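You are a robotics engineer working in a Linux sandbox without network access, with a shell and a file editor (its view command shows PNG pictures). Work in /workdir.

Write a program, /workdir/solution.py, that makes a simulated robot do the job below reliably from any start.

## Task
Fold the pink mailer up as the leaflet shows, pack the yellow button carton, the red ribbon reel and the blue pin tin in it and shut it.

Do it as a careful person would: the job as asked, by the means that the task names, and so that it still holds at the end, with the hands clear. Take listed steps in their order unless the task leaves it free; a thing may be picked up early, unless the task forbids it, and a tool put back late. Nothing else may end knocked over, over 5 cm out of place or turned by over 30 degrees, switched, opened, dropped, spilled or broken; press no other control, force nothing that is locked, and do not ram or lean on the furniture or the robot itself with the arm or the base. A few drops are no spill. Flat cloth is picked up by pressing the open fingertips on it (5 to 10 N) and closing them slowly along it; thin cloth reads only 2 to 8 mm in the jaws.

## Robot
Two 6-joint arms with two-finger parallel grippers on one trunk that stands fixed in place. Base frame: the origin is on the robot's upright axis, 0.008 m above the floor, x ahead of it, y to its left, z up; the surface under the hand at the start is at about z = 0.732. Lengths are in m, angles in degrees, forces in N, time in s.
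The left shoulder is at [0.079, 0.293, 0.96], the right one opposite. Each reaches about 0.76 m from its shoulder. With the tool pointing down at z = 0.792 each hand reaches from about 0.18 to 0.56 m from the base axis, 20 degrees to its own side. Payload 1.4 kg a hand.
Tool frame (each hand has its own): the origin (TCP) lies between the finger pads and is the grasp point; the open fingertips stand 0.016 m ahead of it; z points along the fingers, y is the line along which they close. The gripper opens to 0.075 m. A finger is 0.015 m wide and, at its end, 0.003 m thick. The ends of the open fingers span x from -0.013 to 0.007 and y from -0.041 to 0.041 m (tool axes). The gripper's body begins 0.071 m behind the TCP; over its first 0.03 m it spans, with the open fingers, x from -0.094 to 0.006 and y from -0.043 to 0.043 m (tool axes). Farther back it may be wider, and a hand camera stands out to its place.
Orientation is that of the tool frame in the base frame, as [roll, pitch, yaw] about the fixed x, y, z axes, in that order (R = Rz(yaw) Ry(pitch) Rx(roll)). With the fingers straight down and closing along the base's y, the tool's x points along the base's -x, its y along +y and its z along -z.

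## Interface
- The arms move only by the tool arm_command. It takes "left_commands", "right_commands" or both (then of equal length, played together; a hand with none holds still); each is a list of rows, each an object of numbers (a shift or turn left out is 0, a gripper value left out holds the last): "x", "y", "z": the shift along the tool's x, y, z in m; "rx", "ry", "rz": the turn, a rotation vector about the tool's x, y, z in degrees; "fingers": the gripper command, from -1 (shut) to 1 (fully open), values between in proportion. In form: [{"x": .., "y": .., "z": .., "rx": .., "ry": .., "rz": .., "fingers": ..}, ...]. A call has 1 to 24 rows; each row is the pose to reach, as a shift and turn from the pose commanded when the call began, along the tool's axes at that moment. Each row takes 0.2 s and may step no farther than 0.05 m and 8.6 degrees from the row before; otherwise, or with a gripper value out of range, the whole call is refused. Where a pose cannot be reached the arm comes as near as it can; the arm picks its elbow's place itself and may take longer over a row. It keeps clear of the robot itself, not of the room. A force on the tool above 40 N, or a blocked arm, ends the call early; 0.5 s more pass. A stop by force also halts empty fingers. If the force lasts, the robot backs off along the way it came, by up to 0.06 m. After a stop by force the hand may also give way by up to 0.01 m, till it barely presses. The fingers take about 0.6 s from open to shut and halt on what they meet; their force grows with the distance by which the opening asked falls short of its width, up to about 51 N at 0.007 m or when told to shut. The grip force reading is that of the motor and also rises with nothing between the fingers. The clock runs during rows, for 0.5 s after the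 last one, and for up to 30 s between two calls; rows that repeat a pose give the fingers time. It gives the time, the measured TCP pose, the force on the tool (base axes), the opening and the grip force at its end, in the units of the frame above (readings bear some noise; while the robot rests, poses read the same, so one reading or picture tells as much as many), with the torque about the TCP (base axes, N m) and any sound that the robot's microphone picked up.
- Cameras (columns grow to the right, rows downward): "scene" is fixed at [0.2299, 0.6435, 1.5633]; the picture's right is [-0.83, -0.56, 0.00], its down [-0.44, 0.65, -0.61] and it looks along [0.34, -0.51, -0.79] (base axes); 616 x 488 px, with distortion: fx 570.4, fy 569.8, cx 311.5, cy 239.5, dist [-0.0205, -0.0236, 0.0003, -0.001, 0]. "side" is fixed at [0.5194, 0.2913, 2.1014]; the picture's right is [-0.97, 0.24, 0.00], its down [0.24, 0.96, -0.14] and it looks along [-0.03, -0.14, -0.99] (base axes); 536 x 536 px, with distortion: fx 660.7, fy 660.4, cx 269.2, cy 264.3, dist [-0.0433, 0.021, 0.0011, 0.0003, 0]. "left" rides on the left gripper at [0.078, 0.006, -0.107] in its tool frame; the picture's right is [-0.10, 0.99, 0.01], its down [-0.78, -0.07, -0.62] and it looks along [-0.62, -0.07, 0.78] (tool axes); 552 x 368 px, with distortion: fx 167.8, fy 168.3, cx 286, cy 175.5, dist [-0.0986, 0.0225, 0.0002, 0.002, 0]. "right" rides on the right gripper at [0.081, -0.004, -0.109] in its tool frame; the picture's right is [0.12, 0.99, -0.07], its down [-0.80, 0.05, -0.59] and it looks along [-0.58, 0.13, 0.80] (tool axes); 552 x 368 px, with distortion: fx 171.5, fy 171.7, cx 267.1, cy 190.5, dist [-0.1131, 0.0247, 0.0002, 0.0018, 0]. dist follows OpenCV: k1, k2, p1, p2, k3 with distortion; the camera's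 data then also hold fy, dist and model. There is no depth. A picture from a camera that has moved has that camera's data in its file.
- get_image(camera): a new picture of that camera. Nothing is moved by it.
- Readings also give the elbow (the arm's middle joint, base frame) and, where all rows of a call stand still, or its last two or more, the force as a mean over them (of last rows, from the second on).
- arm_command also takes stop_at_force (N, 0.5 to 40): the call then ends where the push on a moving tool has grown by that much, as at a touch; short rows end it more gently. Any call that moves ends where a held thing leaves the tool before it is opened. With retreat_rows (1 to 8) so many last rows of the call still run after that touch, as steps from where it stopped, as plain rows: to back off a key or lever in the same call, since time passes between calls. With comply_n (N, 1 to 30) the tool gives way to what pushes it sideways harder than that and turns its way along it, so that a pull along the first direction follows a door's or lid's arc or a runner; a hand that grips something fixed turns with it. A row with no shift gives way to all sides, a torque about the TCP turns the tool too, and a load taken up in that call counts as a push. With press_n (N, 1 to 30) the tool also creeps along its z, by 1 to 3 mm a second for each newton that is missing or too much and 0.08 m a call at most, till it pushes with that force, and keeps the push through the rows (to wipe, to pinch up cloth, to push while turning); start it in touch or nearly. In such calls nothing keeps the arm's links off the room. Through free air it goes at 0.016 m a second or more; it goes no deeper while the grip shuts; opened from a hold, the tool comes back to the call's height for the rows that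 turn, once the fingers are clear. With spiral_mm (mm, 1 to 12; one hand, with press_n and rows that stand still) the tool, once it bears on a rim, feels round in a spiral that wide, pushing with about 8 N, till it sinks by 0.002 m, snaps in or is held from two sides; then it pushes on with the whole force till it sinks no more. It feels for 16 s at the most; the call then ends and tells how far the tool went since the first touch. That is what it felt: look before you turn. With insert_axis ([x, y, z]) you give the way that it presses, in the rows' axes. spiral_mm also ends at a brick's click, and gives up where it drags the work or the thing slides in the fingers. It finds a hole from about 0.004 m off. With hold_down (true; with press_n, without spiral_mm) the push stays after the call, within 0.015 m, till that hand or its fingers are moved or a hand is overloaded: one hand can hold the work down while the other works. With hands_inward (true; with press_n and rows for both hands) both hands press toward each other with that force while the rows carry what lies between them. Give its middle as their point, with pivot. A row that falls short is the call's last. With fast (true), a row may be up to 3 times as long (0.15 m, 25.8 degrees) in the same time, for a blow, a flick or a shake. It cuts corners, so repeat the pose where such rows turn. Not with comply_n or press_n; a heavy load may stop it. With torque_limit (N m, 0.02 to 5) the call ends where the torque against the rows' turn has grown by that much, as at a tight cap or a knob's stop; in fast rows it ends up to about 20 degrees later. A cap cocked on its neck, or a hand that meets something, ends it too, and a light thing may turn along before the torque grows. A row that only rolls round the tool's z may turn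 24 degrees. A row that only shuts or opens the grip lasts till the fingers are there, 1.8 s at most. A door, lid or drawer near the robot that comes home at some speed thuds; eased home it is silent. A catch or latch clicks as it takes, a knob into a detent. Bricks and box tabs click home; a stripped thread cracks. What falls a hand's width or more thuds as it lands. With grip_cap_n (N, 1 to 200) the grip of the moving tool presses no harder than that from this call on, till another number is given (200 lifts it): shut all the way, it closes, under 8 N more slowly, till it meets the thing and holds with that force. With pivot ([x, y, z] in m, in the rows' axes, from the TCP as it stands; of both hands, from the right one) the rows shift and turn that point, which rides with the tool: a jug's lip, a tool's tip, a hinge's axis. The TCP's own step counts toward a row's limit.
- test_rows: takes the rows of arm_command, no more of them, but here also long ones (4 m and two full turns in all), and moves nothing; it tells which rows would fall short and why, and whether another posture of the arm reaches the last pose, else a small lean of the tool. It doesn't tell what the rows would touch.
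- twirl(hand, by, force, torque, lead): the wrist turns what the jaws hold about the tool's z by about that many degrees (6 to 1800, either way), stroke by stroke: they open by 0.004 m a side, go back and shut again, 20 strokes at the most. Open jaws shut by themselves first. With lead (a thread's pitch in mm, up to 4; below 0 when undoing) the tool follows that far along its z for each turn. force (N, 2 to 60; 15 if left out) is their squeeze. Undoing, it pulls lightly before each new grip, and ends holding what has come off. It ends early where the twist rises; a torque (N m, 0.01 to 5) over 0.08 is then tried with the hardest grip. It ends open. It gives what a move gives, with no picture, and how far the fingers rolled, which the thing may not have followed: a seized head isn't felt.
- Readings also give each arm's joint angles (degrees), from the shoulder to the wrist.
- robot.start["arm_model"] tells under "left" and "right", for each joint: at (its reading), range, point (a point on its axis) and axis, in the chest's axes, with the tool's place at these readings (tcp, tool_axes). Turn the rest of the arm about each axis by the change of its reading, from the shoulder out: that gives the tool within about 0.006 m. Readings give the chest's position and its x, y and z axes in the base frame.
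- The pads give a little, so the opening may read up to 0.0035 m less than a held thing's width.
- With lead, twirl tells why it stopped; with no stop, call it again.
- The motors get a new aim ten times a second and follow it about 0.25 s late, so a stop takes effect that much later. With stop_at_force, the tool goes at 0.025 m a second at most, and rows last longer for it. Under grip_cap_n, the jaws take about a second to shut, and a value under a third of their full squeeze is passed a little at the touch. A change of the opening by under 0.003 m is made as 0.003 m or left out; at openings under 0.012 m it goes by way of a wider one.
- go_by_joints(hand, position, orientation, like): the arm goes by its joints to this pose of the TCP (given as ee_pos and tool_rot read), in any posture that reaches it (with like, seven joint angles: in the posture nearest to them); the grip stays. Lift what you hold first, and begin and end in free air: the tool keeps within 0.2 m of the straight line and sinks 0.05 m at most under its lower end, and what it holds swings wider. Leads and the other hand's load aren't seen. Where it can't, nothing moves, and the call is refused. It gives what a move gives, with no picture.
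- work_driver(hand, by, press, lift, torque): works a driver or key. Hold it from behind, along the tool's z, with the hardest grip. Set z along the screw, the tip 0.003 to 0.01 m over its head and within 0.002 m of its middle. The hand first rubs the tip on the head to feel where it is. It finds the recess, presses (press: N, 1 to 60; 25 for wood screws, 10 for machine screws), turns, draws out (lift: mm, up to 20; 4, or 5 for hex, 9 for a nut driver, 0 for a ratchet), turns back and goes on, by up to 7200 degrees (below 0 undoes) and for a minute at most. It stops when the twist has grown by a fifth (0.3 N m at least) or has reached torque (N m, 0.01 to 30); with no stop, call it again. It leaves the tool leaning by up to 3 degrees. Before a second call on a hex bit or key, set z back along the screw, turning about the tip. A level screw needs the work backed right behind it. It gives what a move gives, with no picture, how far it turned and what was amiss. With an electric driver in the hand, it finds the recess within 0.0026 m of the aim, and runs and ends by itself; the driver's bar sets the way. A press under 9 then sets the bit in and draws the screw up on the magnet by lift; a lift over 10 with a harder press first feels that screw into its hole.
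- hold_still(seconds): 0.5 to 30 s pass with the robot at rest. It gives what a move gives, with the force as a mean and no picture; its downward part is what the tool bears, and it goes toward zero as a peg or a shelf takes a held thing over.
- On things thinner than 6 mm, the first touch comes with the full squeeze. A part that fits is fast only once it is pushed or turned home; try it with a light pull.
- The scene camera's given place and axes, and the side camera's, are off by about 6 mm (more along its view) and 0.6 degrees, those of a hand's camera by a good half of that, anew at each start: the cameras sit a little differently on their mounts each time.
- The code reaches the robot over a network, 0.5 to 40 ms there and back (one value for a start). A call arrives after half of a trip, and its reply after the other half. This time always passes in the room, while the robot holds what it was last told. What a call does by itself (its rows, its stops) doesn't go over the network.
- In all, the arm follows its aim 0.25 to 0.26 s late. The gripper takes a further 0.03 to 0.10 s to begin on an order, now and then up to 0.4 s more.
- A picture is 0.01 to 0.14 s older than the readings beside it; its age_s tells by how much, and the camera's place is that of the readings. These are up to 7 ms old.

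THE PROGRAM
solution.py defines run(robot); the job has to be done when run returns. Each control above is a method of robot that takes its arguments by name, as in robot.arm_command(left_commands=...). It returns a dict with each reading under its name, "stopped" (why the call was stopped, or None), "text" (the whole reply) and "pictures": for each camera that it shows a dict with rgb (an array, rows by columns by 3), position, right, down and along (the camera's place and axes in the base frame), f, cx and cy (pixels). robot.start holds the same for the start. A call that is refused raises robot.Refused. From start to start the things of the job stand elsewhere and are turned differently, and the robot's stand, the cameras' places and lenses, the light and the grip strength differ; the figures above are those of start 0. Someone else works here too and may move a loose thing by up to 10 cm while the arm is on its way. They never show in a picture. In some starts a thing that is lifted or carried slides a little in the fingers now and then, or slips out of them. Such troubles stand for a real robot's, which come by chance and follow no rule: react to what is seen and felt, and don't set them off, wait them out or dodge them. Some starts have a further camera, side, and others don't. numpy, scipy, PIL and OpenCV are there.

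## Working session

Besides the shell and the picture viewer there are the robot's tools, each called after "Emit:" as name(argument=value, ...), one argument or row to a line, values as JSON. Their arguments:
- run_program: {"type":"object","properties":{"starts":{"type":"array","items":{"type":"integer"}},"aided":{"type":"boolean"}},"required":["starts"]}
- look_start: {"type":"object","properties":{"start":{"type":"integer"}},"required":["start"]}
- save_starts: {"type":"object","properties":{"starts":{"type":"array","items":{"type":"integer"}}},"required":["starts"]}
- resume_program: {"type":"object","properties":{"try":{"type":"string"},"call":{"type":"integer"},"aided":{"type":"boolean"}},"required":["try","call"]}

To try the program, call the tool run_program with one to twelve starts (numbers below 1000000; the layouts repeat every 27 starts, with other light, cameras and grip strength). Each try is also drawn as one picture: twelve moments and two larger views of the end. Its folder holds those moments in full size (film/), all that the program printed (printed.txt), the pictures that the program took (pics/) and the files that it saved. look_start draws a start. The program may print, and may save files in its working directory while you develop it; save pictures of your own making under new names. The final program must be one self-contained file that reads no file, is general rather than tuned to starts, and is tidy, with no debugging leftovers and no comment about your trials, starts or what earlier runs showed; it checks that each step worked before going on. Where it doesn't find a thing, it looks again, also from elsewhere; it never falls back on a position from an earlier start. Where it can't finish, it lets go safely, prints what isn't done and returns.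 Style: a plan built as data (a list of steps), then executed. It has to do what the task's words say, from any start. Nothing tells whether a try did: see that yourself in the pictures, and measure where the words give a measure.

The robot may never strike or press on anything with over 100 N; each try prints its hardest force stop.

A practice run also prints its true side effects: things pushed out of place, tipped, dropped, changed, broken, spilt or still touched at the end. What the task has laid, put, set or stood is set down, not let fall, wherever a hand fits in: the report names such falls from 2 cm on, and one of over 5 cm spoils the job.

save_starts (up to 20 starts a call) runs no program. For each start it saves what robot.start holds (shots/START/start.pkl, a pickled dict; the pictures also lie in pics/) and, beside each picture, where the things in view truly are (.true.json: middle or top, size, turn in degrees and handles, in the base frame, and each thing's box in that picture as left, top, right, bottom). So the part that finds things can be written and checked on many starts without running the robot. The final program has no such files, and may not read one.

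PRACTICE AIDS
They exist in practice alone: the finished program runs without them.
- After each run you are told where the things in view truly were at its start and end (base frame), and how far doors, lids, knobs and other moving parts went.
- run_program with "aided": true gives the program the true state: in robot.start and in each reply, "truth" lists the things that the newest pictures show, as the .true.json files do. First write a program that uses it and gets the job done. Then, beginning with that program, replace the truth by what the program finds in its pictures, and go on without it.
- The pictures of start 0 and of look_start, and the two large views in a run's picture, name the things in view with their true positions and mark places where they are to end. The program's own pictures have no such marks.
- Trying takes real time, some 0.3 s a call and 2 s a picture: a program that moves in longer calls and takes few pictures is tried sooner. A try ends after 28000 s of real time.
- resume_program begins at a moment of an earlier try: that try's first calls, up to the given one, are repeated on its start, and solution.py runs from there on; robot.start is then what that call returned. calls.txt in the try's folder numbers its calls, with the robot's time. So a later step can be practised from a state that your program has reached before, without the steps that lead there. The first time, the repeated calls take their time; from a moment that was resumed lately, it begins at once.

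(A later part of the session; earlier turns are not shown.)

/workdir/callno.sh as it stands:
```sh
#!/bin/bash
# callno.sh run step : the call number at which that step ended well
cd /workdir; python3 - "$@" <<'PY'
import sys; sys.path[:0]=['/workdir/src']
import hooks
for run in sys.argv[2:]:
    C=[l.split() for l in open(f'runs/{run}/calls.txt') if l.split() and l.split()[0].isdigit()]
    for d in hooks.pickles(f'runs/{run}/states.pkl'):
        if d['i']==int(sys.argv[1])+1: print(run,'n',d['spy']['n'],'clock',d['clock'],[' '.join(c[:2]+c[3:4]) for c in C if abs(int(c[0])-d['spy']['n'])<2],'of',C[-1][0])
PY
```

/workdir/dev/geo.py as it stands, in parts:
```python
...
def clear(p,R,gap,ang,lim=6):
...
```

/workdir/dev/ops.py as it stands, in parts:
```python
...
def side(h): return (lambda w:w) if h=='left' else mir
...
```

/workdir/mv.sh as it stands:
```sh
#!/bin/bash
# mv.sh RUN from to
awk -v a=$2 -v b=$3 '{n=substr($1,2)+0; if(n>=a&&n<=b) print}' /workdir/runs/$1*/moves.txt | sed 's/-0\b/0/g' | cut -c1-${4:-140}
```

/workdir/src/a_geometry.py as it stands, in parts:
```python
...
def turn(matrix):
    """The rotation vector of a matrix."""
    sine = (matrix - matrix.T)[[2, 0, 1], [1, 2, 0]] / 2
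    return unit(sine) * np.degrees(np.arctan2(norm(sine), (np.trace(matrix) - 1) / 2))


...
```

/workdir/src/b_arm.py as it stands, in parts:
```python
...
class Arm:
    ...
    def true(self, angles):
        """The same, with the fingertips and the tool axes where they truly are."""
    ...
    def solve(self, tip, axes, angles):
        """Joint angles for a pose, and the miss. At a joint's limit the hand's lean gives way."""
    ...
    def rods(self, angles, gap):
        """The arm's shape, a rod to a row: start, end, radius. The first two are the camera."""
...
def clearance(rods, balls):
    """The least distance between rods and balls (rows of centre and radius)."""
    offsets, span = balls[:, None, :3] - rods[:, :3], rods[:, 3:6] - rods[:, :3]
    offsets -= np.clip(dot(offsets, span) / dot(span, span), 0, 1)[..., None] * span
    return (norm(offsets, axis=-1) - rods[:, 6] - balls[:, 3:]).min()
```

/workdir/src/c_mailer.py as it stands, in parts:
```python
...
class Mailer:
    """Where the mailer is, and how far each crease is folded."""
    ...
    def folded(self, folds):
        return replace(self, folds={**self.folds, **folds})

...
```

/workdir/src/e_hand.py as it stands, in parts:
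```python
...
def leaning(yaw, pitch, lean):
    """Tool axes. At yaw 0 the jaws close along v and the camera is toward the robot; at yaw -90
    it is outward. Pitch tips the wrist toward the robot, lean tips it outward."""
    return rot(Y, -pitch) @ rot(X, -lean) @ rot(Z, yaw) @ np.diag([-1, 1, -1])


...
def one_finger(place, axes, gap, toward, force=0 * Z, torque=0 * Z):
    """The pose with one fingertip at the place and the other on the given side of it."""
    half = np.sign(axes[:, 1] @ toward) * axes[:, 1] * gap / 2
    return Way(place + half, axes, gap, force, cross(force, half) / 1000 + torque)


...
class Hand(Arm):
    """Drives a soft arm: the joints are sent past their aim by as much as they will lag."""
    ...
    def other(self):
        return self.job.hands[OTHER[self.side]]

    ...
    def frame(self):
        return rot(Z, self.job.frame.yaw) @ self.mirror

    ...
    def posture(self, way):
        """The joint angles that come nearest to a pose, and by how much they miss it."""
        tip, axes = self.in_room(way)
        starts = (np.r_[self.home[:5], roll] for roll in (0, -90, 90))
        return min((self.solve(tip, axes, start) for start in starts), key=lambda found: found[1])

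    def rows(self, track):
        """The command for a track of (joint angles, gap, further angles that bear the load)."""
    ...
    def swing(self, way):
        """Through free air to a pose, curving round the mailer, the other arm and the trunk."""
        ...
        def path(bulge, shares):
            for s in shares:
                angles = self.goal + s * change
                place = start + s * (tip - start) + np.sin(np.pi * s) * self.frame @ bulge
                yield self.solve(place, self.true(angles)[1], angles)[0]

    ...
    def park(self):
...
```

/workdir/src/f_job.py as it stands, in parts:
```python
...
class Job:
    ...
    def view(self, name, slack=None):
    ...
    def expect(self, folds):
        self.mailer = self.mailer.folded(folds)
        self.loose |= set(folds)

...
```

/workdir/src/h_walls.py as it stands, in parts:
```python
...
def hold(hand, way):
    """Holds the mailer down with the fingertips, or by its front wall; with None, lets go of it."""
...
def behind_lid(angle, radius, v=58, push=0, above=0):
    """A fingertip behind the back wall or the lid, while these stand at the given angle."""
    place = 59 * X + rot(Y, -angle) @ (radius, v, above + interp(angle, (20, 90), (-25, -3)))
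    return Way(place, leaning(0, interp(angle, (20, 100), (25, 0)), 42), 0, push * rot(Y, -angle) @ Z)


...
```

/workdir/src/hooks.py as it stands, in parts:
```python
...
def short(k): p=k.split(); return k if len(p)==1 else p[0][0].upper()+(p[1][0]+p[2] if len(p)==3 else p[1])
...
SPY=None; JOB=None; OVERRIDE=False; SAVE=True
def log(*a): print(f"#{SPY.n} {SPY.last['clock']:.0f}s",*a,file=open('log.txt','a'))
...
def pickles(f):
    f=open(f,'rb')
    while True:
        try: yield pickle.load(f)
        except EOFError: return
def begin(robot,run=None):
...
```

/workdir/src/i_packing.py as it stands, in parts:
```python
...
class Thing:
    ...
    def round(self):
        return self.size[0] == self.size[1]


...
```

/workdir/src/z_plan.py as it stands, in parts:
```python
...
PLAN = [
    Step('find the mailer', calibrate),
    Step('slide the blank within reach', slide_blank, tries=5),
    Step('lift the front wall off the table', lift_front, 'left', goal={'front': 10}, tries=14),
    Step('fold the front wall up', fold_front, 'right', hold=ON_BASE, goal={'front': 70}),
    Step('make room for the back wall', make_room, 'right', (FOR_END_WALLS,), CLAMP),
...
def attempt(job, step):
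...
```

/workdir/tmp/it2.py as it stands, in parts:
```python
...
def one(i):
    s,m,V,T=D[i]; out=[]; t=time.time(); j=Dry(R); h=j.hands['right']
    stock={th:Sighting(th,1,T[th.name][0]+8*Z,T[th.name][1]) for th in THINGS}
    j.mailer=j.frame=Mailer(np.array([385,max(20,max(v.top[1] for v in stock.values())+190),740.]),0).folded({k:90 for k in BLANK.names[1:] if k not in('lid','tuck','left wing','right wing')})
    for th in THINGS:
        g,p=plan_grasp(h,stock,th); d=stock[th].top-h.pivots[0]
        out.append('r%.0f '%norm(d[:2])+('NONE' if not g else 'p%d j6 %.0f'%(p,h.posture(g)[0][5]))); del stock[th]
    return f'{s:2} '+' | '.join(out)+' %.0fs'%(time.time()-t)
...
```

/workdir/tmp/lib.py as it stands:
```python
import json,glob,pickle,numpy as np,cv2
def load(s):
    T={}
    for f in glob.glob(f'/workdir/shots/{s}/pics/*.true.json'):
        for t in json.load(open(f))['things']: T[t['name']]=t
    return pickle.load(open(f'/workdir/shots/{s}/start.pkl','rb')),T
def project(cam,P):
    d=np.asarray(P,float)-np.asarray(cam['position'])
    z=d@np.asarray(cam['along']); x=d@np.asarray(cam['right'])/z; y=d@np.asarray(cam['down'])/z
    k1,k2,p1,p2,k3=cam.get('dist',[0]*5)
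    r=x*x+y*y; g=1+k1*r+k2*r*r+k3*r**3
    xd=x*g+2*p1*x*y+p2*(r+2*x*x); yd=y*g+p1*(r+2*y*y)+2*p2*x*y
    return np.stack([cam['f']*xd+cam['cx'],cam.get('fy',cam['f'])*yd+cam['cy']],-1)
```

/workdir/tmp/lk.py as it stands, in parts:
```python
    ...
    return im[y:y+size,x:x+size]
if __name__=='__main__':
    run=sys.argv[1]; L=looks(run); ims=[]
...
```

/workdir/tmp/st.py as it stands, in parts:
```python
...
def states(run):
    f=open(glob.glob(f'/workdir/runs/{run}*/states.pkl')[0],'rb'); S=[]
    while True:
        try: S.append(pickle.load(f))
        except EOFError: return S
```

View /workdir/tmp/a.png

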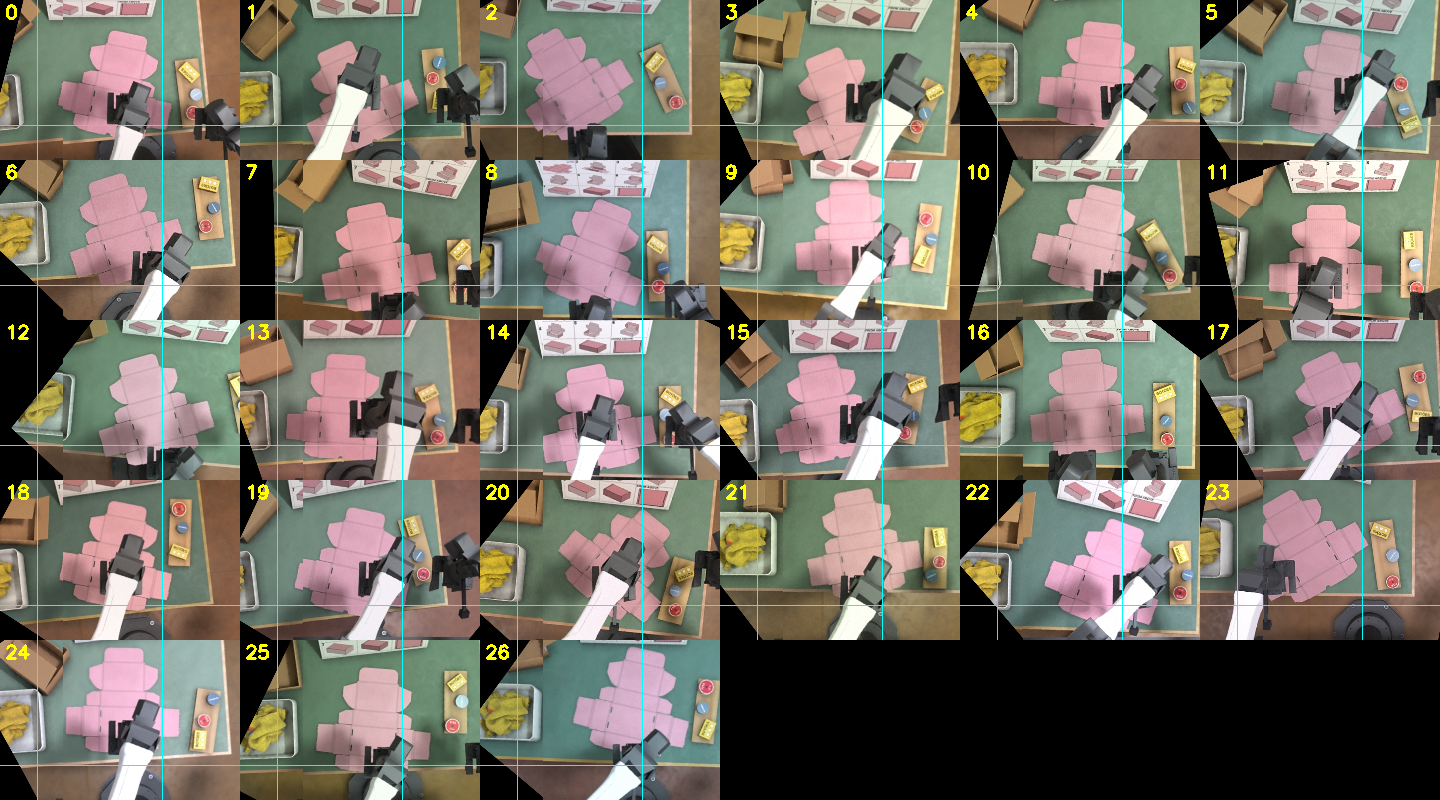

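```bash
cd /workdir; ./mv.sh 105_start8 118 133; sed -n 120,128p runs/105_start8/calls.txt | cut -c1-200; python3 - <<'E'
import sys; sys.path[:0]=['/workdir/src','/workdir/tmp']
from hooks import *
S=list(pickles('runs/105_start8/states.pkl')); j=S[1]['job']; h=j.hands['left']
print(h.limits, h.pivots)
for tilt in (-4.5,8,18,28,38):
    axes = rot(Y, tilt) @ leaning(-90, 0, 8); w=one_finger(np.array([-52, 50, 2]), axes, 64, -X)
    q,m=h.posture(w); print(tilt,q,m.round(1),h.true(q)[2][2:5].ravel(), h.true(q)[0])
E
ls runs/105_start8/pics | sed -n '60,75p' | tr '\n' ' '
```

```text
#121 lift_front:60 l -91,48,19 e-2,-2,0 f0,3,-1 g73 c1,0,0,-1 
#122 lift_front:61 l -89,49,5 e0,0,0 f0,0,-1 g73 c1,0,0,-1 
#123 lift_front:61 l -89,50,-2 e0,0,0 f0,-2,-2 g73 c1,0,0,-1 
#124 lift_front:63 l -92,50,-3 e0,0,0 f0,0,0 g73 c1,0,0,-1 
#125 - l -93,50,-5 e0,0,0 f0,0,0 g73 c1,0,0,-1 
#126 - l -92,50,-4 e0,0,0 f0,0,0 g73 c1,0,0,-1 
#127 - r -31,228,221 e0,5,8 f2,-2,-5 g0 c1,0,0,-1 
#128 - r -2,203,133 e-2,13,3 f0,-3,-4 g0 c1,0,0,-1 
#130 lift_front:58 l -107,51,-4 e0,0,0 f0,0,0 g7 c10,0,0,-1 
#131 - l -75,50,1 e0,0,0 f0,0,0 g74 c9,0,0,-1 
#132 - l -11,191,117 e-11,1,-13 f2,-1,6 g0 c9,0,0,-1 
120 121.0 s get_image
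121 122.3 s arm_command
122 124.3 s arm_command
123 125.6 s arm_command
124 126.7 s arm_command
125 127.9 s arm_command
126 128.7 s arm_command
127 130.8 s arm_command
128 132.2 s arm_command
[[-148.  -88.    2.  -88.    2. -118.]
 [ 173.  118.  175.   88.  178.  118.]] [[  60.   300.   919.1]
 [  78.2  291.8  960. ]
 [  96.7  283.5 1223.2]
 [ 325.7  180.8 1247.8]
 [ 362.3  164.5 1174.2]
 [ 326.3  179.9 1138.6]]
-4.5 [ 13.1   9.1 155.3   7.6  85.  -86.1] 0.0 [ 139.7  295.4 1224.1  256.8  268.9 1002.4  301.   259.   931.9] [273.8 282.3 739.5]
8 [ 11.7  17.  141.6  26.   83.5 -87.6] 0.0 [ 174.7  290.  1215.5  313.7  262.  1006.9  342.   256.4  928.3] [274.  282.2 746.5]
18 [ 10.9  25.  130.5  39.3  82.7 -88.6] 0.0 [ 208.6  285.1 1201.9  359.1  256.9 1001.5  373.5  254.4  919. ] [275.2 282.1 751.9]
28 [ 10.3  33.9 119.1  52.   82.1 -89.6] 0.0 [ 243.5  280.4 1181.5  403.   252.3  988.2  402.9  252.4  904.4] [277.4 281.9 757. ]
38 [  9.9  43.3 107.4  64.4  81.6 -90.4] 0.0 [ 276.8  276.2 1154.1  443.9  248.1  967.4  429.3  250.7  884.9] [280.4 281.7 761.7]
060_right.png 062_right.json 062_right.png 064_right.json 064_right.png 067_right.json 067_right.png 069_right.json 069_right.png 071_right.json 071_right.png 074_right.json 074_right.png 076_right.json 076_right.png 078_right.json 
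```

View /workdir/runs/105_start8/film.png

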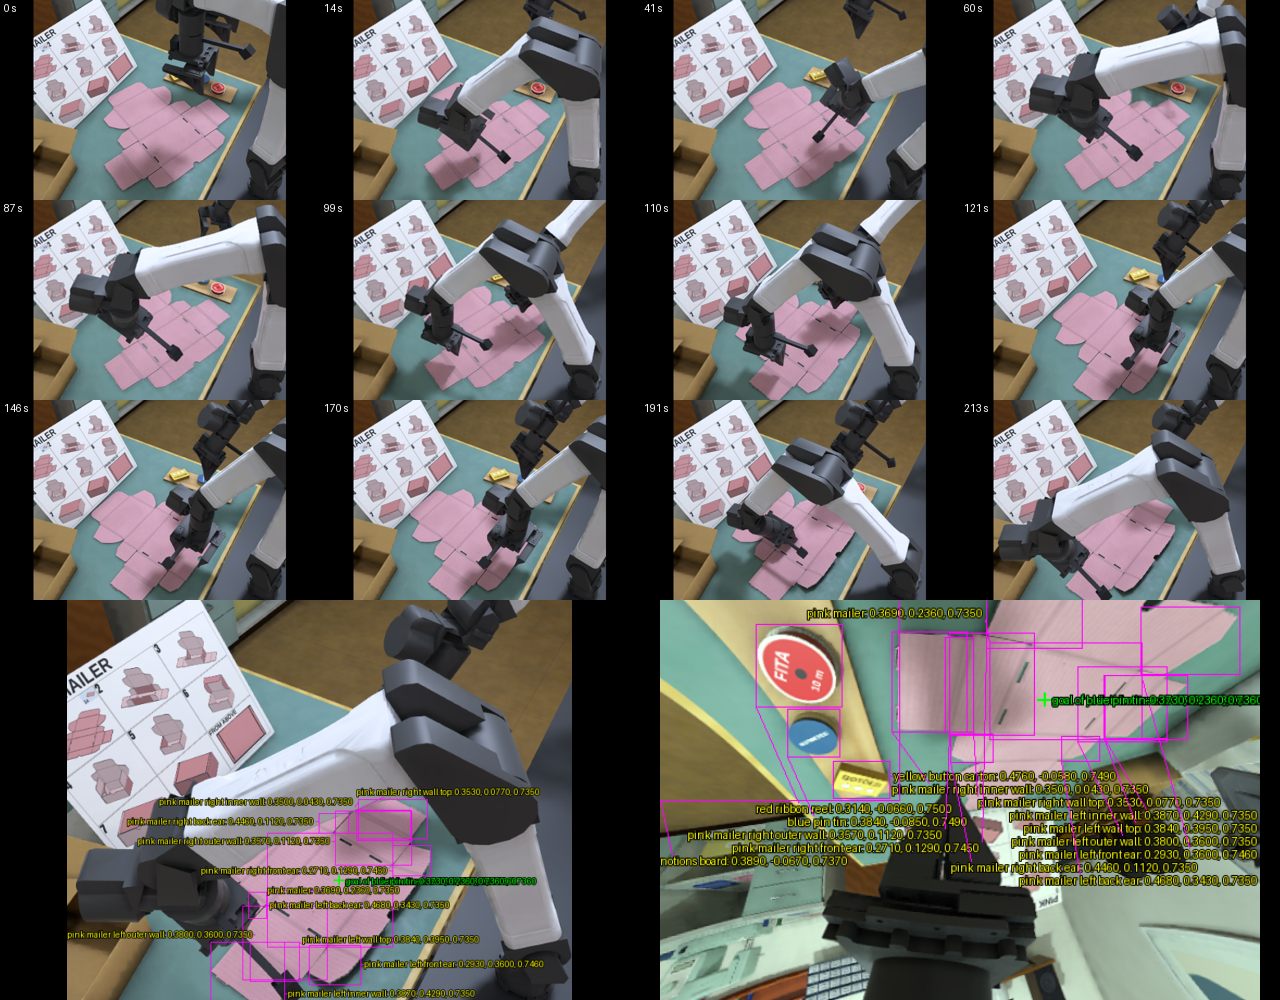

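```bash
cd /workdir; cat > tmp/dry.py <<'E'
import sys,time,pickle; sys.path[:0]=['/workdir/src','/workdir/tmp']
from lib import load
from z_plan import *
st,T=load(7)
W={}; FOOT=[]
def note(k,v,lim):
    if v<lim: W[k]=min(W.get(k,999),round(v))
def balls(r): return np.vstack([np.c_[r[:,:3]*s+r[:,3:6]*(1-s),r[:,6]] for s in np.linspace(0,1,6)])
def reach(s,tip,axes,q):
    q,m=s.solve(tip,axes,q); p,R,_,_=s.true(q); lim=''.join(str(j+1) for j in range(6) if abs(q[j]-s.limits[:,j]).min()<6.1)
    note(f'{s.side[0]}J{lim}',-norm(turn(R@axes.T)),-5); return q
Hand.reach=reach
class Dry(Job):
    def play(s,tracks,grip=None):
        for h,tr in tracks.items():
            B=balls(h.other.rods(h.other.goal,h.other.gap)); L=s.mailer.balls(); L=L[L[:,2]>815]
            for q,g,l in tr[::-3]:
                r=h.rods(q,g); rc=h.rods(q+l,g); note(h.side[0]+'T',clearance(rc,TRUNK),15); note('arms',clearance(r,B),8); note('armsC',clearance(rc,B),8); len(L) and note(h.side[0]+'Lid',clearance(np.r_[r[:7],r[-4:]],L),3); note(h.side[0]+'Z',(np.minimum(r[:6,2],r[:6,5])-r[:6,6]).min()-740,5)
                b=balls(r); b[:,:3]=(b[:,:3]-s.frame.origin)@rot(Z,s.frame.yaw); FOOT.append(b)
            h.rows(tr); h.readings=h.goal; h.width=max(h.gap,2.4)
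    def look(s,*a,**k): s.frame=s.mailer; return []
    def wait(s,t): pass
class R: start=st
def dry(x,y,yaw,steps,folds={},feet=None):
    j=Dry(R); j.mailer=j.frame=Mailer(np.array([x,y,740.]),yaw).folded(folds); out=[]
    for h in j.hands.values(): h.errors['tilt']*=0; h.park()
    for i in steps:
        W.clear(); FOOT.clear(); s=PLAN[i]
        if s.action in (make_room,pack): continue
        try: attempt(j,s)
        except Trouble as e: W[str(e)]=0
        if s.action is lift_front: j.expect({'front':17})
        if W: out.append(f'{i}:'+','.join(f'{k}{v:+}' for k,v in W.items()))
        if feet is not None: feet[i]=np.vstack(FOOT)
    return ' '.join(out)
if __name__=='__main__':
    from multiprocessing import Pool
    a,b=map(int,sys.argv[1:3]); P=list(eval(sys.argv[3])); F={} if a<12 else {k:90 for k in BLANK.names[1:] if k not in('lid','tuck','left wing','right wing')}
    print({i:PLAN[i].action.__name__ for i in range(a,b)})
    def f(p): return dry(*p,range(a,b),F)
    if len(sys.argv)>4:
        feet={}; dry(*P[0],range(a,b),F,feet); ims=[]
        for i,B in feet.items():
            im=np.zeros((220,260,3),np.uint8); px=lambda u,v:(int(130-v/3),int(125-u/3))
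            for top,c in((130,(90,60,0)),(82,(0,140,255)),(30,(0,0,255))):
                for u,v,w,r in B[B[:,2]-B[:,3]<top]: cv2.circle(im,px(u,v),int(r/3+.5),c,-1)
            for p in BLANK.point[BLANK.cut]: cv2.circle(im,px(*p[:2]),0,(255,255,255))
            lo=B[B[:,2]-B[:,3]<82]; k=(lo[:,1]+lo[:,3]).argmax(); l2=B[B[:,2]-B[:,3]<30]
            cv2.putText(im,f'{i} {PLAN[i].action.__name__} v{lo[k,1]+lo[k,3]:.0f}@{lo[k,0]:.0f} {(l2[:,1]-l2[:,3]).min() if len(l2) else 0:.0f}',(2,12),0,.42,(0,255,255)); ims.append(im)
        ims+=[0*im]*(-len(ims)%5); cv2.imwrite('tmp/a.png',np.vstack([np.hstack(ims[i:i+5]) for i in range(0,len(ims),5)]))
    else:
        for p,r in zip(P,Pool(2).map(f,P)): print(p,r)
E
export OMP_NUM_THREADS=1; time python3 tmp/dry.py 2 4 "[(353,226,-5),(362,226,-5),(368,225,-5),(363,217,11),(371,220,10),(369,206,14),(364,161,1)]"; python3 tmp/dry.py 13 15 "[(388,157,6),(400,80,0)]"; python3 tmp/dry.py 2 18 "[(385,150,5)]" feet
```

```text
{2: 'lift_front', 3: 'fold_front'}
(353, 226, -5) 2:lT+0 3:rT-6
(362, 226, -5) 2:lT+8 3:rT+3
(368, 225, -5) 2:lT+13 3:rT+9
(363, 217, 11) 2:lT+2 3:rT+14
(371, 220, 10) 2:lT+9
(369, 206, 14) 2:lT+9
(364, 161, 1) 2:lT+10 3:rT+9
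{13: 'roll_side', 14: 'lock_side'}
(388, 157, 6) 13:armsC-12,arms+6 14:armsC-19
(400, 80, 0) 13:armsC-10,arms-1 14:armsC-12
{2: 'lift_front', 3: 'fold_front', 4: 'make_room', 5: 'lift_back', 6: 'fold_back', 7: 'fold_ear', 8: 'fold_ear', 9: 'fold_ear', 10: 'fold_ear', 11: 'straighten_back', 12: 'make_room', 13: 'roll_side', 14: 'lock_side', 15: 'make_room', 16: 'roll_side', 17: 'lock_side'}
real	0m2.158s
user	0m2.270s
sys	0m0.177s
```

View /workdir/tmp/a.png

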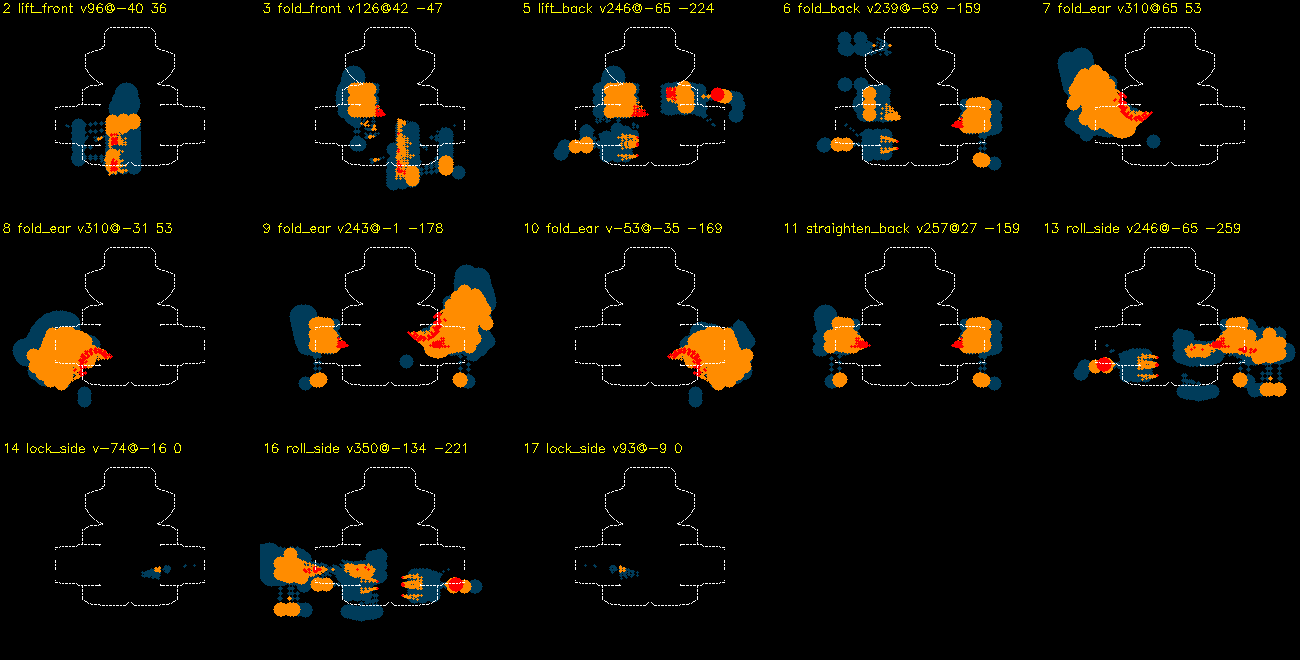

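```bash
cd /workdir; grep -E "\[(6|7|8|9|10|11|12|13|14)\]" runs/105_start5/log.txt | cut -c1-110; grep -E "back=" runs/105_start5/moves.txt | cut -c1-120; n=$(grep -E "\[11\]" runs/105_start5/log.txt | cut -d' ' -f1 | tr -d '#'); ./mv.sh 105_start5 $((n-9)) $((n+22)) 110
```

```text
#240 253s [6] fold_back left ok 363,142,-6 front=78 back=79
#259 278s [7] fold_ear left back ok 363,142,-6 back=71 Lbear=83
#279 303s [8] fold_ear left front ok 364,142,-6 front=71 Lfear=86 back=67
#315 338s [9] fold_ear right back ok 364,142,-6 back=72 Rbear=83
#334 364s [10] fold_ear right front ok 364,142,-6 Rfear=86
#360 388s [11] straighten_back left ok 363,141,-6 back=79
#384 406s [12] make_room right ok 378,166,3 front=90 back=73
#456 487s [13] roll_side right FAIL the right outer crease stands at 52 degrees 378,168,2 Router=52 Rtop=39 ba
#518 561s [13] roll_side right FAIL the right outer crease stands at 52 degrees 378,167,2
#194 lift_back:103 l 23,34,132 e-3,-1,-1 f2,0,1 g2 c37,1,55,-0 back=67 front=41
#196 lift_back:105 l -34,35,92 e-1,-0,-1 f0,-0,1 g2 c11,2,34,-0 back=35 front=64
#199 lift_back:107 l -56,35,45 e-0,0,0 f0,-0,0 g2 c2,1,10,-0 back=31 front=82
#231 fold_back:127 l 8,50,67 e-12,0,-3 f-1,-0,-0 g0 c1,1,0,-1 back=129
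#232 fold_back:128 l 19,30,45 e-6,-0,0 f-2,-0,-2 g0 c1,1,0,-1 back=135 lid=3
#233 fold_back:129 l 18,28,40 e-0,-2,3 f-2,1,-4 g0 c1,1,0,-1 back=138 Lbear=-3 Rbear=-4
#235 fold_back:131 l 134,191,177 e1,1,2 f-0,-1,-1 g0 c1,1,0,0 back=79 Rbear=-1
#250 fold_ear:152 l 23,71,18 e1,-1,0 f1,-1,-0 g0 c1,1,0,0 back=75 Lbear=119
#251 fold_ear:152 l 32,61,19 e2,0,1 f1,-0,-1 g0 c1,1,0,0 back=73 Lbear=134
#271 fold_ear:152 l -31,60,17 e-1,-1,-1 f-0,-0,0 g0 c1,1,0,0 back=67 Lfear=139
#306 fold_ear:152 r 26,72,19 e3,-0,1 f2,-2,0 g0 c0,-0,0,0 back=76 Rbear=116
#307 fold_ear:152 r 33,60,19 e2,-1,1 f-0,0,0 g0 c0,-0,0,0 back=73 Rbear=132
#355 straighten_back:166 l 120,172,185 e-0,2,0 f0,-1,-0 g0 c0,1,0,-0 back=79
#373 hold:29 l -59,34,25 e0,-1,1 f-0,1,-0 g2 c2,1,0,-0 back=75 front=90
#426 roll_side:234 r -9,86,37 e0,-6,5 f-1,4,-14 g20 c2,4,0,-0 back=78 Rtop=45
#431 roll_side:234 r -10,87,34 e-1,-2,2 f-1,2,-12 g9 c2,4,0,-0 back=81
#463 raise_curled_side:208 r -18,88,65 e-0,1,0 f1,0,-0 g61 c0,0,0,-1 back=78 Router=67
#476 roll_side:226 r -11,91,16 e0,14,-18 f1,3,-2 g33 c0,0,0,-1 back=81 Rbear=90 Rtop=46
#353 straighten_back:165 l 141,170,178 e0,0,1 f-1,0,0 g0 c0,1,0,0 
#355 straighten_back:166 l 120,172,185 e0,2,0 f0,-1,0 g0 c0,1,0,0 back=79
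#356 straighten_back:168 l -1,189,129 e-1,-1,-1 f0,0,1 g0 c0,1,0,0 
#361 hold:17 r -10,185,78 e3,-1,3 f0,0,-2 g0 c1,1,0,0 
#362 hold:17 r 1,187,133 e1,-3,3 f0,0,-1 g0 c1,1,0,0 
#367 hold:26 l -66,100,93 e-1,0,0 f-1,1,0 g49 c1,0,0,0 
#372 hold:28 l -69,35,24 e-4,0,0 f1,-1,-1 g49 c1,0,0,0 
#373 hold:29 l -59,34,25 e0,-1,1 f0,1,0 g2 c2,1,0,0 back=75 front=90
#374 hold:32 l -59,36,23 e0,1,-1 f0,1,-11 g2 c2,1,0,0 
#375 hold:32 l -59,36,23 e0,1,-1 f0,0,-11 g2 c2,1,0,0 
#380 make_room:43 l -62,33,25 e-3,-2,0 f0,1,1 g2 c-2,-1,0,-2 
```

```bash
cd /workdir; ./callno.sh 11 105_start5; cat > solution.py <<'E'
import sys; sys.path[:0]=['/workdir/src']
import hooks
from hooks import *
def run(robot):
    job,i=hooks.begin(robot,'105'); hooks.OVERRIDE=True; L,R=job.hands.values()
    def watch(tag,n=6):
        out=[]
        for _ in range(n): out.append('%.1f/%.1f'%(hooks.SPY.ang['back'],hooks.SPY.ang['lid'])); job.wait(6)
        log(tag,*out,{short(k):round(v) for k,v in hooks.SPY.ang.items() if 'ear' in k or k=='front'})
    watch('rest')
    for top in (104,110,116):
        now = hooks.SPY.ang['back'] - 7
        L.swing(behind_lid(now, 195, 170))
        L.go(behind_lid(now, 195), behind_lid(85, 195, push=.5), behind_lid(98, 170, push=.5), behind_lid(top, 165, push=.5),behind_lid(top, 165, push=.5))
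        log('at',top,hooks.SPY.ang['back'],hooks.SPY.ang['lid'],hooks.SPY.ang['tuck'])
        L.go(behind_lid(95, 175),behind_lid(74, 195), behind_lid(74, 195, 170), speed=90); L.park()
        watch(top,8)
E
```

```text
105_start5 n 360 clock 387.5 ['359 387.6 get_image', '360 387.7 get_image', '361 390.6 arm_command'] of 518
```

Emit:
resume_program(
  try="105_start5",
  call=360,
  aided=true,
)

```text
start 5: the program ran to its end; ended at 632 s after 45 calls; force stops 0; side effects: notions mailer right side is still touched; picture: runs/106_start5/film.png
truly, at the start (base frame, m): pink mailer middle [0.387, 0.133, 0.736], turned -100.0 degrees; yellow button carton middle [0.31, -0.183, 0.751], turned -65.0 degrees; pink mailer inside top [0.391, 0.132, 0.737], turned -100.0 degrees; red ribbon reel middle [0.465, -0.143, 0.752], turned 70.0 degrees; blue pin tin middle [0.367, -0.157, 0.75], turned 99.0 degrees; pink mailer front wall middle [0.299, 0.149, 0.736], turned to 0.0 degrees (shut 90.0, open 0.0); pink mailer right front ear middle [0.279, 0.035, 0.736], turned to -0.0 degrees (shut 90.0, open 0.0); pink mailer right outer wall middle [0.365, 0.01, 0.736], turned to -0.0 degrees (shut 90.0, open 0.0); pink mailer left front ear middle [0.321, 0.264, 0.736], turned to -0.0 degrees (shut 90.0, open 0.0); pink mailer right wall top middle [0.359, -0.024, 0.736], turned to 0.0 degrees (shut 90.0, open 0.0); pink mailer back wall middle [0.477, 0.117, 0.736], turned to -0.0 degrees (shut 90.0, open 0.0); pink mailer left outer wall middle [0.41, 0.256, 0.736], turned to -0.0 degrees (shut 90.0, open 0.0); notions board middle [0.382, -0.157, 0.739], turned 110.0 degrees; pink mailer right inner wall middle [0.353, -0.058, 0.736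], turned to 0.0 degrees (shut 90.0, open 0.0); pink mailer right back ear middle [0.454, 0.003, 0.736], turned to 0.0 degrees (shut 90.0, open 0.0); pink mailer left wall top middle [0.416, 0.29, 0.736], turned to 0.0 degrees (shut 90.0, open 0.0)
truly, at the end (base frame, m): pink mailer middle [0.368, 0.141, 0.736], turned -95.0 degrees; yellow button carton middle [0.31, -0.183, 0.751], turned -65.0 degrees; pink mailer inside top [0.372, 0.141, 0.737], turned -95.0 degrees; red ribbon reel middle [0.465, -0.143, 0.752], turned 70.0 degrees; blue pin tin middle [0.367, -0.157, 0.75], turned 99.0 degrees; pink mailer right wall top middle [0.354, -0.018, 0.736], turned to 0.4 degrees (shut 90.0, open 0.0); pink mailer right outer wall middle [0.357, 0.017, 0.736], turned to -0.0 degrees (shut 90.0, open 0.0); pink mailer right inner wall middle [0.351, -0.052, 0.736], turned to -0.0 degrees (shut 90.0, open 0.0); pink mailer right back ear middle [0.397, 0.045, 0.769], turned to 82.5 degrees (shut 90.0, open 0.0); pink mailer right front ear middle [0.316, 0.054, 0.773], turned to 86.3 degrees (shut 90.0, open 0.0); pink mailer left lid wing middle [0.439, 0.241, 0.856], turned to 0.0 degrees (shut 90.0, open 0.0); pink mailer right lid wing middle [0.42, 0.031, 0.856], turned to 0.2 degrees (shut 90.0, open 0.0); pink mailer left inner wall middle [0.386, 0.335, 0.736], turned to -0.0 degrees (shut 90.0, open 0.0); pink mailer left wall top middle [0.383, 0.3, 0.736], turned to 0.2 degrees (shut 90.0, open 0.0); pink mailer left front ear middle [0.333, 0.237, 0.773], turned to 86.3 degrees (shut 90.0, open 0.0); notions board middle [0.382, -0.157, 0.739], turned 110.0 degrees
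truly, parts that move: pink mailer front wall turns from 90 (shut) to 0 (open) degrees: 0 at the start, 0 to 139.5 on the way, 70.8 at the end; pink mailer right front ear turns from 90 (shut) to 0 (open) degrees: -0 at the start, -9.6 to 148.2 on the way, 86.3 at the end; pink mailer right outer wall turns from 90 (shut) to 0 (open) degrees: -0 at the start, -0 to 2.2 on the way, -0 at the end; pink mailer left front ear turns from 90 (shut) to 0 (open) degrees: -0 at the start, -9.6 to 148.9 on the way, 86.3 at the end; pink mailer right wall top turns from 90 (shut) to 0 (open) degrees: 0 at the start, 0 to 0.4 on the way, 0.4 at the end; pink mailer back wall turns from 90 (shut) to 0 (open) degrees: -0 at the start, -0 to 139.3 on the way, 81.7 at the end; pink mailer left outer wall turns from 90 (shut) to 0 (open) degrees: -0 at the start, -0 to 0.4 on the way, -0 at the end; pink mailer right inner wall turns from 90 (shut) to 0 (open) degrees: 0 at the start, 0 to 0 on the way, -0 at the end
```

```bash
cd /workdir; cat runs/106*/log.txt | cut -c1-200
```

```text
#360 388s resumed 12 387.5 0.0,0.0,0.0,0.1,0.0,0.0
#366 427s rest 79.3/2.2 79.3/2.2 79.3/2.2 79.3/2.2 79.3/2.2 79.3/2.2 {'front': 71, 'Rfear': 86, 'Lfear': 86, 'Rbear': 83, 'Lbear': 83}
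#369 436s at 104 92.3 19.0 0.2
#379 495s 104 80.2/19.0 80.2/19.0 80.2/19.0 80.2/19.0 80.2/19.0 80.2/19.0 80.2/19.0 80.2/19.0 {'front': 71, 'Rfear': 86, 'Lfear': 86, 'Rbear': 83, 'Lbear': 83}
#382 504s at 110 92.3 26.1 0.2
#392 563s 110 80.8/9.7 80.8/9.7 80.8/9.7 80.8/9.7 80.8/9.7 80.8/9.7 80.8/9.7 80.8/9.7 {'front': 71, 'Rfear': 86, 'Lfear': 86, 'Rbear': 82, 'Lbear': 83}
#395 573s at 116 80.8 36.0 0.2
#405 632s 116 81.7/15.2 81.7/15.2 81.7/15.2 81.7/15.2 81.7/15.2 81.7/15.2 81.7/15.2 81.7/15.2 {'front': 71, 'Rfear': 86, 'Lfear': 86, 'Rbear': 82, 'Lbear': 83}
```

```bash
cd /workdir; cat > solution.py <<'E'
import sys; sys.path[:0]=['/workdir/src']
import hooks
from hooks import *
def run(robot):
    job,i=hooks.begin(robot,'105'); hooks.OVERRIDE=True; L,R=job.hands.values()
    def watch(tag,n=4):
        out=[]
        for _ in range(n): job.view('scene'); out.append('%.1f/%.1f/%.0f'%(hooks.SPY.ang['back'],hooks.SPY.ang['lid'],hooks.SPY.T['pink mailer']['tilt'])); job.wait(10)
        log(tag,*out,{short(k):round(v) for k,v in hooks.SPY.ang.items() if 'ear' in k or k=='front'})
    watch('rest'); hold(R,None); watch('free'); hold(L,CLAMP); watch('clamp')
    for top in (100,104,108):
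        now = hooks.SPY.ang['back'] - 7
        R.swing(behind_lid(now, 195, 170))
        R.go(behind_lid(now, 195), behind_lid(85, 195, push=.5), behind_lid(98, 170, push=.5), behind_lid(top, 165, push=.5),behind_lid(top, 165, push=.5))
        R.go(behind_lid(95, 175),behind_lid(74, 195), behind_lid(74, 195, 170), speed=90); R.park()
        watch(top)
E
```

```text
(no output)
```

Emit:
resume_program(
  try="105_start5",
  call=360,
  aided=true,
)

```text
start 5: the program ran to its end; ended at 700 s after 82 calls; force stops 0; side effects: notions mailer front is still touched; picture: runs/107_start5/film.png
truly, at the start (base frame, m): pink mailer middle [0.387, 0.133, 0.736], turned -100.0 degrees; yellow button carton middle [0.31, -0.183, 0.751], turned -65.0 degrees; pink mailer inside top [0.391, 0.132, 0.737], turned -100.0 degrees; red ribbon reel middle [0.465, -0.143, 0.752], turned 70.0 degrees; blue pin tin middle [0.367, -0.157, 0.75], turned 99.0 degrees; pink mailer front wall middle [0.299, 0.149, 0.736], turned to 0.0 degrees (shut 90.0, open 0.0); pink mailer right front ear middle [0.279, 0.035, 0.736], turned to -0.0 degrees (shut 90.0, open 0.0); pink mailer right outer wall middle [0.365, 0.01, 0.736], turned to -0.0 degrees (shut 90.0, open 0.0); pink mailer left front ear middle [0.321, 0.264, 0.736], turned to -0.0 degrees (shut 90.0, open 0.0); pink mailer right wall top middle [0.359, -0.024, 0.736], turned to 0.0 degrees (shut 90.0, open 0.0); pink mailer back wall middle [0.477, 0.117, 0.736], turned to -0.0 degrees (shut 90.0, open 0.0); pink mailer left outer wall middle [0.41, 0.256, 0.736], turned to -0.0 degrees (shut 90.0, open 0.0); notions board middle [0.382, -0.157, 0.739], turned 110.0 degrees; pink mailer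 right inner wall middle [0.353, -0.058, 0.736], turned to 0.0 degrees (shut 90.0, open 0.0); pink mailer right back ear middle [0.454, 0.003, 0.736], turned to 0.0 degrees (shut 90.0, open 0.0); pink mailer left wall top middle [0.416, 0.29, 0.736], turned to 0.0 degrees (shut 90.0, open 0.0)
truly, at the end (base frame, m): pink mailer middle [0.37, 0.142, 0.736], turned -95.0 degrees; yellow button carton middle [0.31, -0.183, 0.751], turned -65.0 degrees; pink mailer inside top [0.373, 0.142, 0.737], turned -95.0 degrees; red ribbon reel middle [0.465, -0.143, 0.752], turned 70.0 degrees; blue pin tin middle [0.367, -0.157, 0.75], turned 99.0 degrees; pink mailer front wall middle [0.311, 0.148, 0.767], turned to 90.0 degrees (shut 90.0, open 0.0); pink mailer left front ear middle [0.345, 0.236, 0.766], turned to 86.3 degrees (shut 90.0, open 0.0); pink mailer left outer wall middle [0.381, 0.267, 0.736], turned to 0.1 degrees (shut 90.0, open 0.0); pink mailer left back ear middle [0.416, 0.231, 0.77], turned to 83.1 degrees (shut 90.0, open 0.0); pink mailer right lid wing middle [0.433, 0.03, 0.856], turned to 0.2 degrees (shut 90.0, open 0.0); pink mailer left wall top middle [0.384, 0.301, 0.736], turned to 0.2 degrees (shut 90.0, open 0.0); pink mailer back wall middle [0.434, 0.136, 0.767], turned to 80.2 degrees (shut 90.0, open 0.0); pink mailer right front ear middle [0.328, 0.054, 0.766], turned to 86.3 degrees (shut 90.0, open 0.0); pink mailer right inner wall middle [0.352, -0.051, 0.736], turned to -0.0 degrees (shut 90.0, open 0.0); pink mailer right wall top middle [0.355, -0.017, 0.736], turned to 0.3 degrees (shut 90.0, open 0.0); pink mailer right back ear middle [0.399, 0.046, 0.77], turned to 82.5 degrees (shut 90.0, open 0.0)
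truly, parts that move: pink mailer front wall turns from 90 (shut) to 0 (open) degrees: 0 at the start, 0 to 91.2 on the way, 90 at the end; pink mailer right front ear turns from 90 (shut) to 0 (open) degrees: -0 at the start, -0 to 86.4 on the way, 86.3 at the end; pink mailer right outer wall turns from 90 (shut) to 0 (open) degrees: -0 at the start, -0 to -0 on the way, -0 at the end; pink mailer left front ear turns from 90 (shut) to 0 (open) degrees: -0 at the start, -0 to 86.3 on the way, 86.3 at the end; pink mailer right wall top turns from 90 (shut) to 0 (open) degrees: 0 at the start, 0 to 0.4 on the way, 0.3 at the end; pink mailer back wall turns from 90 (shut) to 0 (open) degrees: -0 at the start, -0 to 92.3 on the way, 80.2 at the end; pink mailer left outer wall turns from 90 (shut) to 0 (open) degrees: -0 at the start, -0 to 0.3 on the way, 0.1 at the end; pink mailer right inner wall turns from 90 (shut) to 0 (open) degrees: 0 at the start, 0 to 0 on the way, -0 at the end
```

```bash
cd /workdir; cat runs/107*/log.txt | cut -c1-200
```

```text
#360 388s resumed 12 387.5 0.0,0.0,0.0,0.1,0.0,0.0
#368 430s rest 79.3/2.2/0 79.3/2.2/0 79.3/2.2/0 79.3/2.2/0 {'front': 71, 'Rfear': 86, 'Lfear': 86, 'Rbear': 83, 'Lbear': 83}
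#382 477s free 79.3/2.2/0 79.3/2.2/0 79.3/2.2/0 79.3/2.2/0 {'front': 71, 'Rfear': 86, 'Lfear': 86, 'Rbear': 83, 'Lbear': 83}
#403 530s clamp 75.5/2.2/0 75.5/2.2/0 75.5/2.2/0 75.5/2.2/0 {'front': 90, 'Rfear': 86, 'Lfear': 86, 'Rbear': 82, 'Lbear': 83}
#416 586s 100 79.3/1.3/0 79.3/1.3/0 79.3/1.3/0 79.3/1.3/0 {'front': 90, 'Rfear': 86, 'Lfear': 86, 'Rbear': 82, 'Lbear': 83}
#429 643s 104 79.3/1.3/0 79.3/1.3/0 79.3/1.3/0 79.3/1.3/0 {'front': 90, 'Rfear': 86, 'Lfear': 86, 'Rbear': 82, 'Lbear': 83}
#442 700s 108 80.2/6.3/0 80.2/6.3/0 80.2/6.3/0 80.2/6.3/0 {'front': 90, 'Rfear': 86, 'Lfear': 86, 'Rbear': 82, 'Lbear': 83}
```

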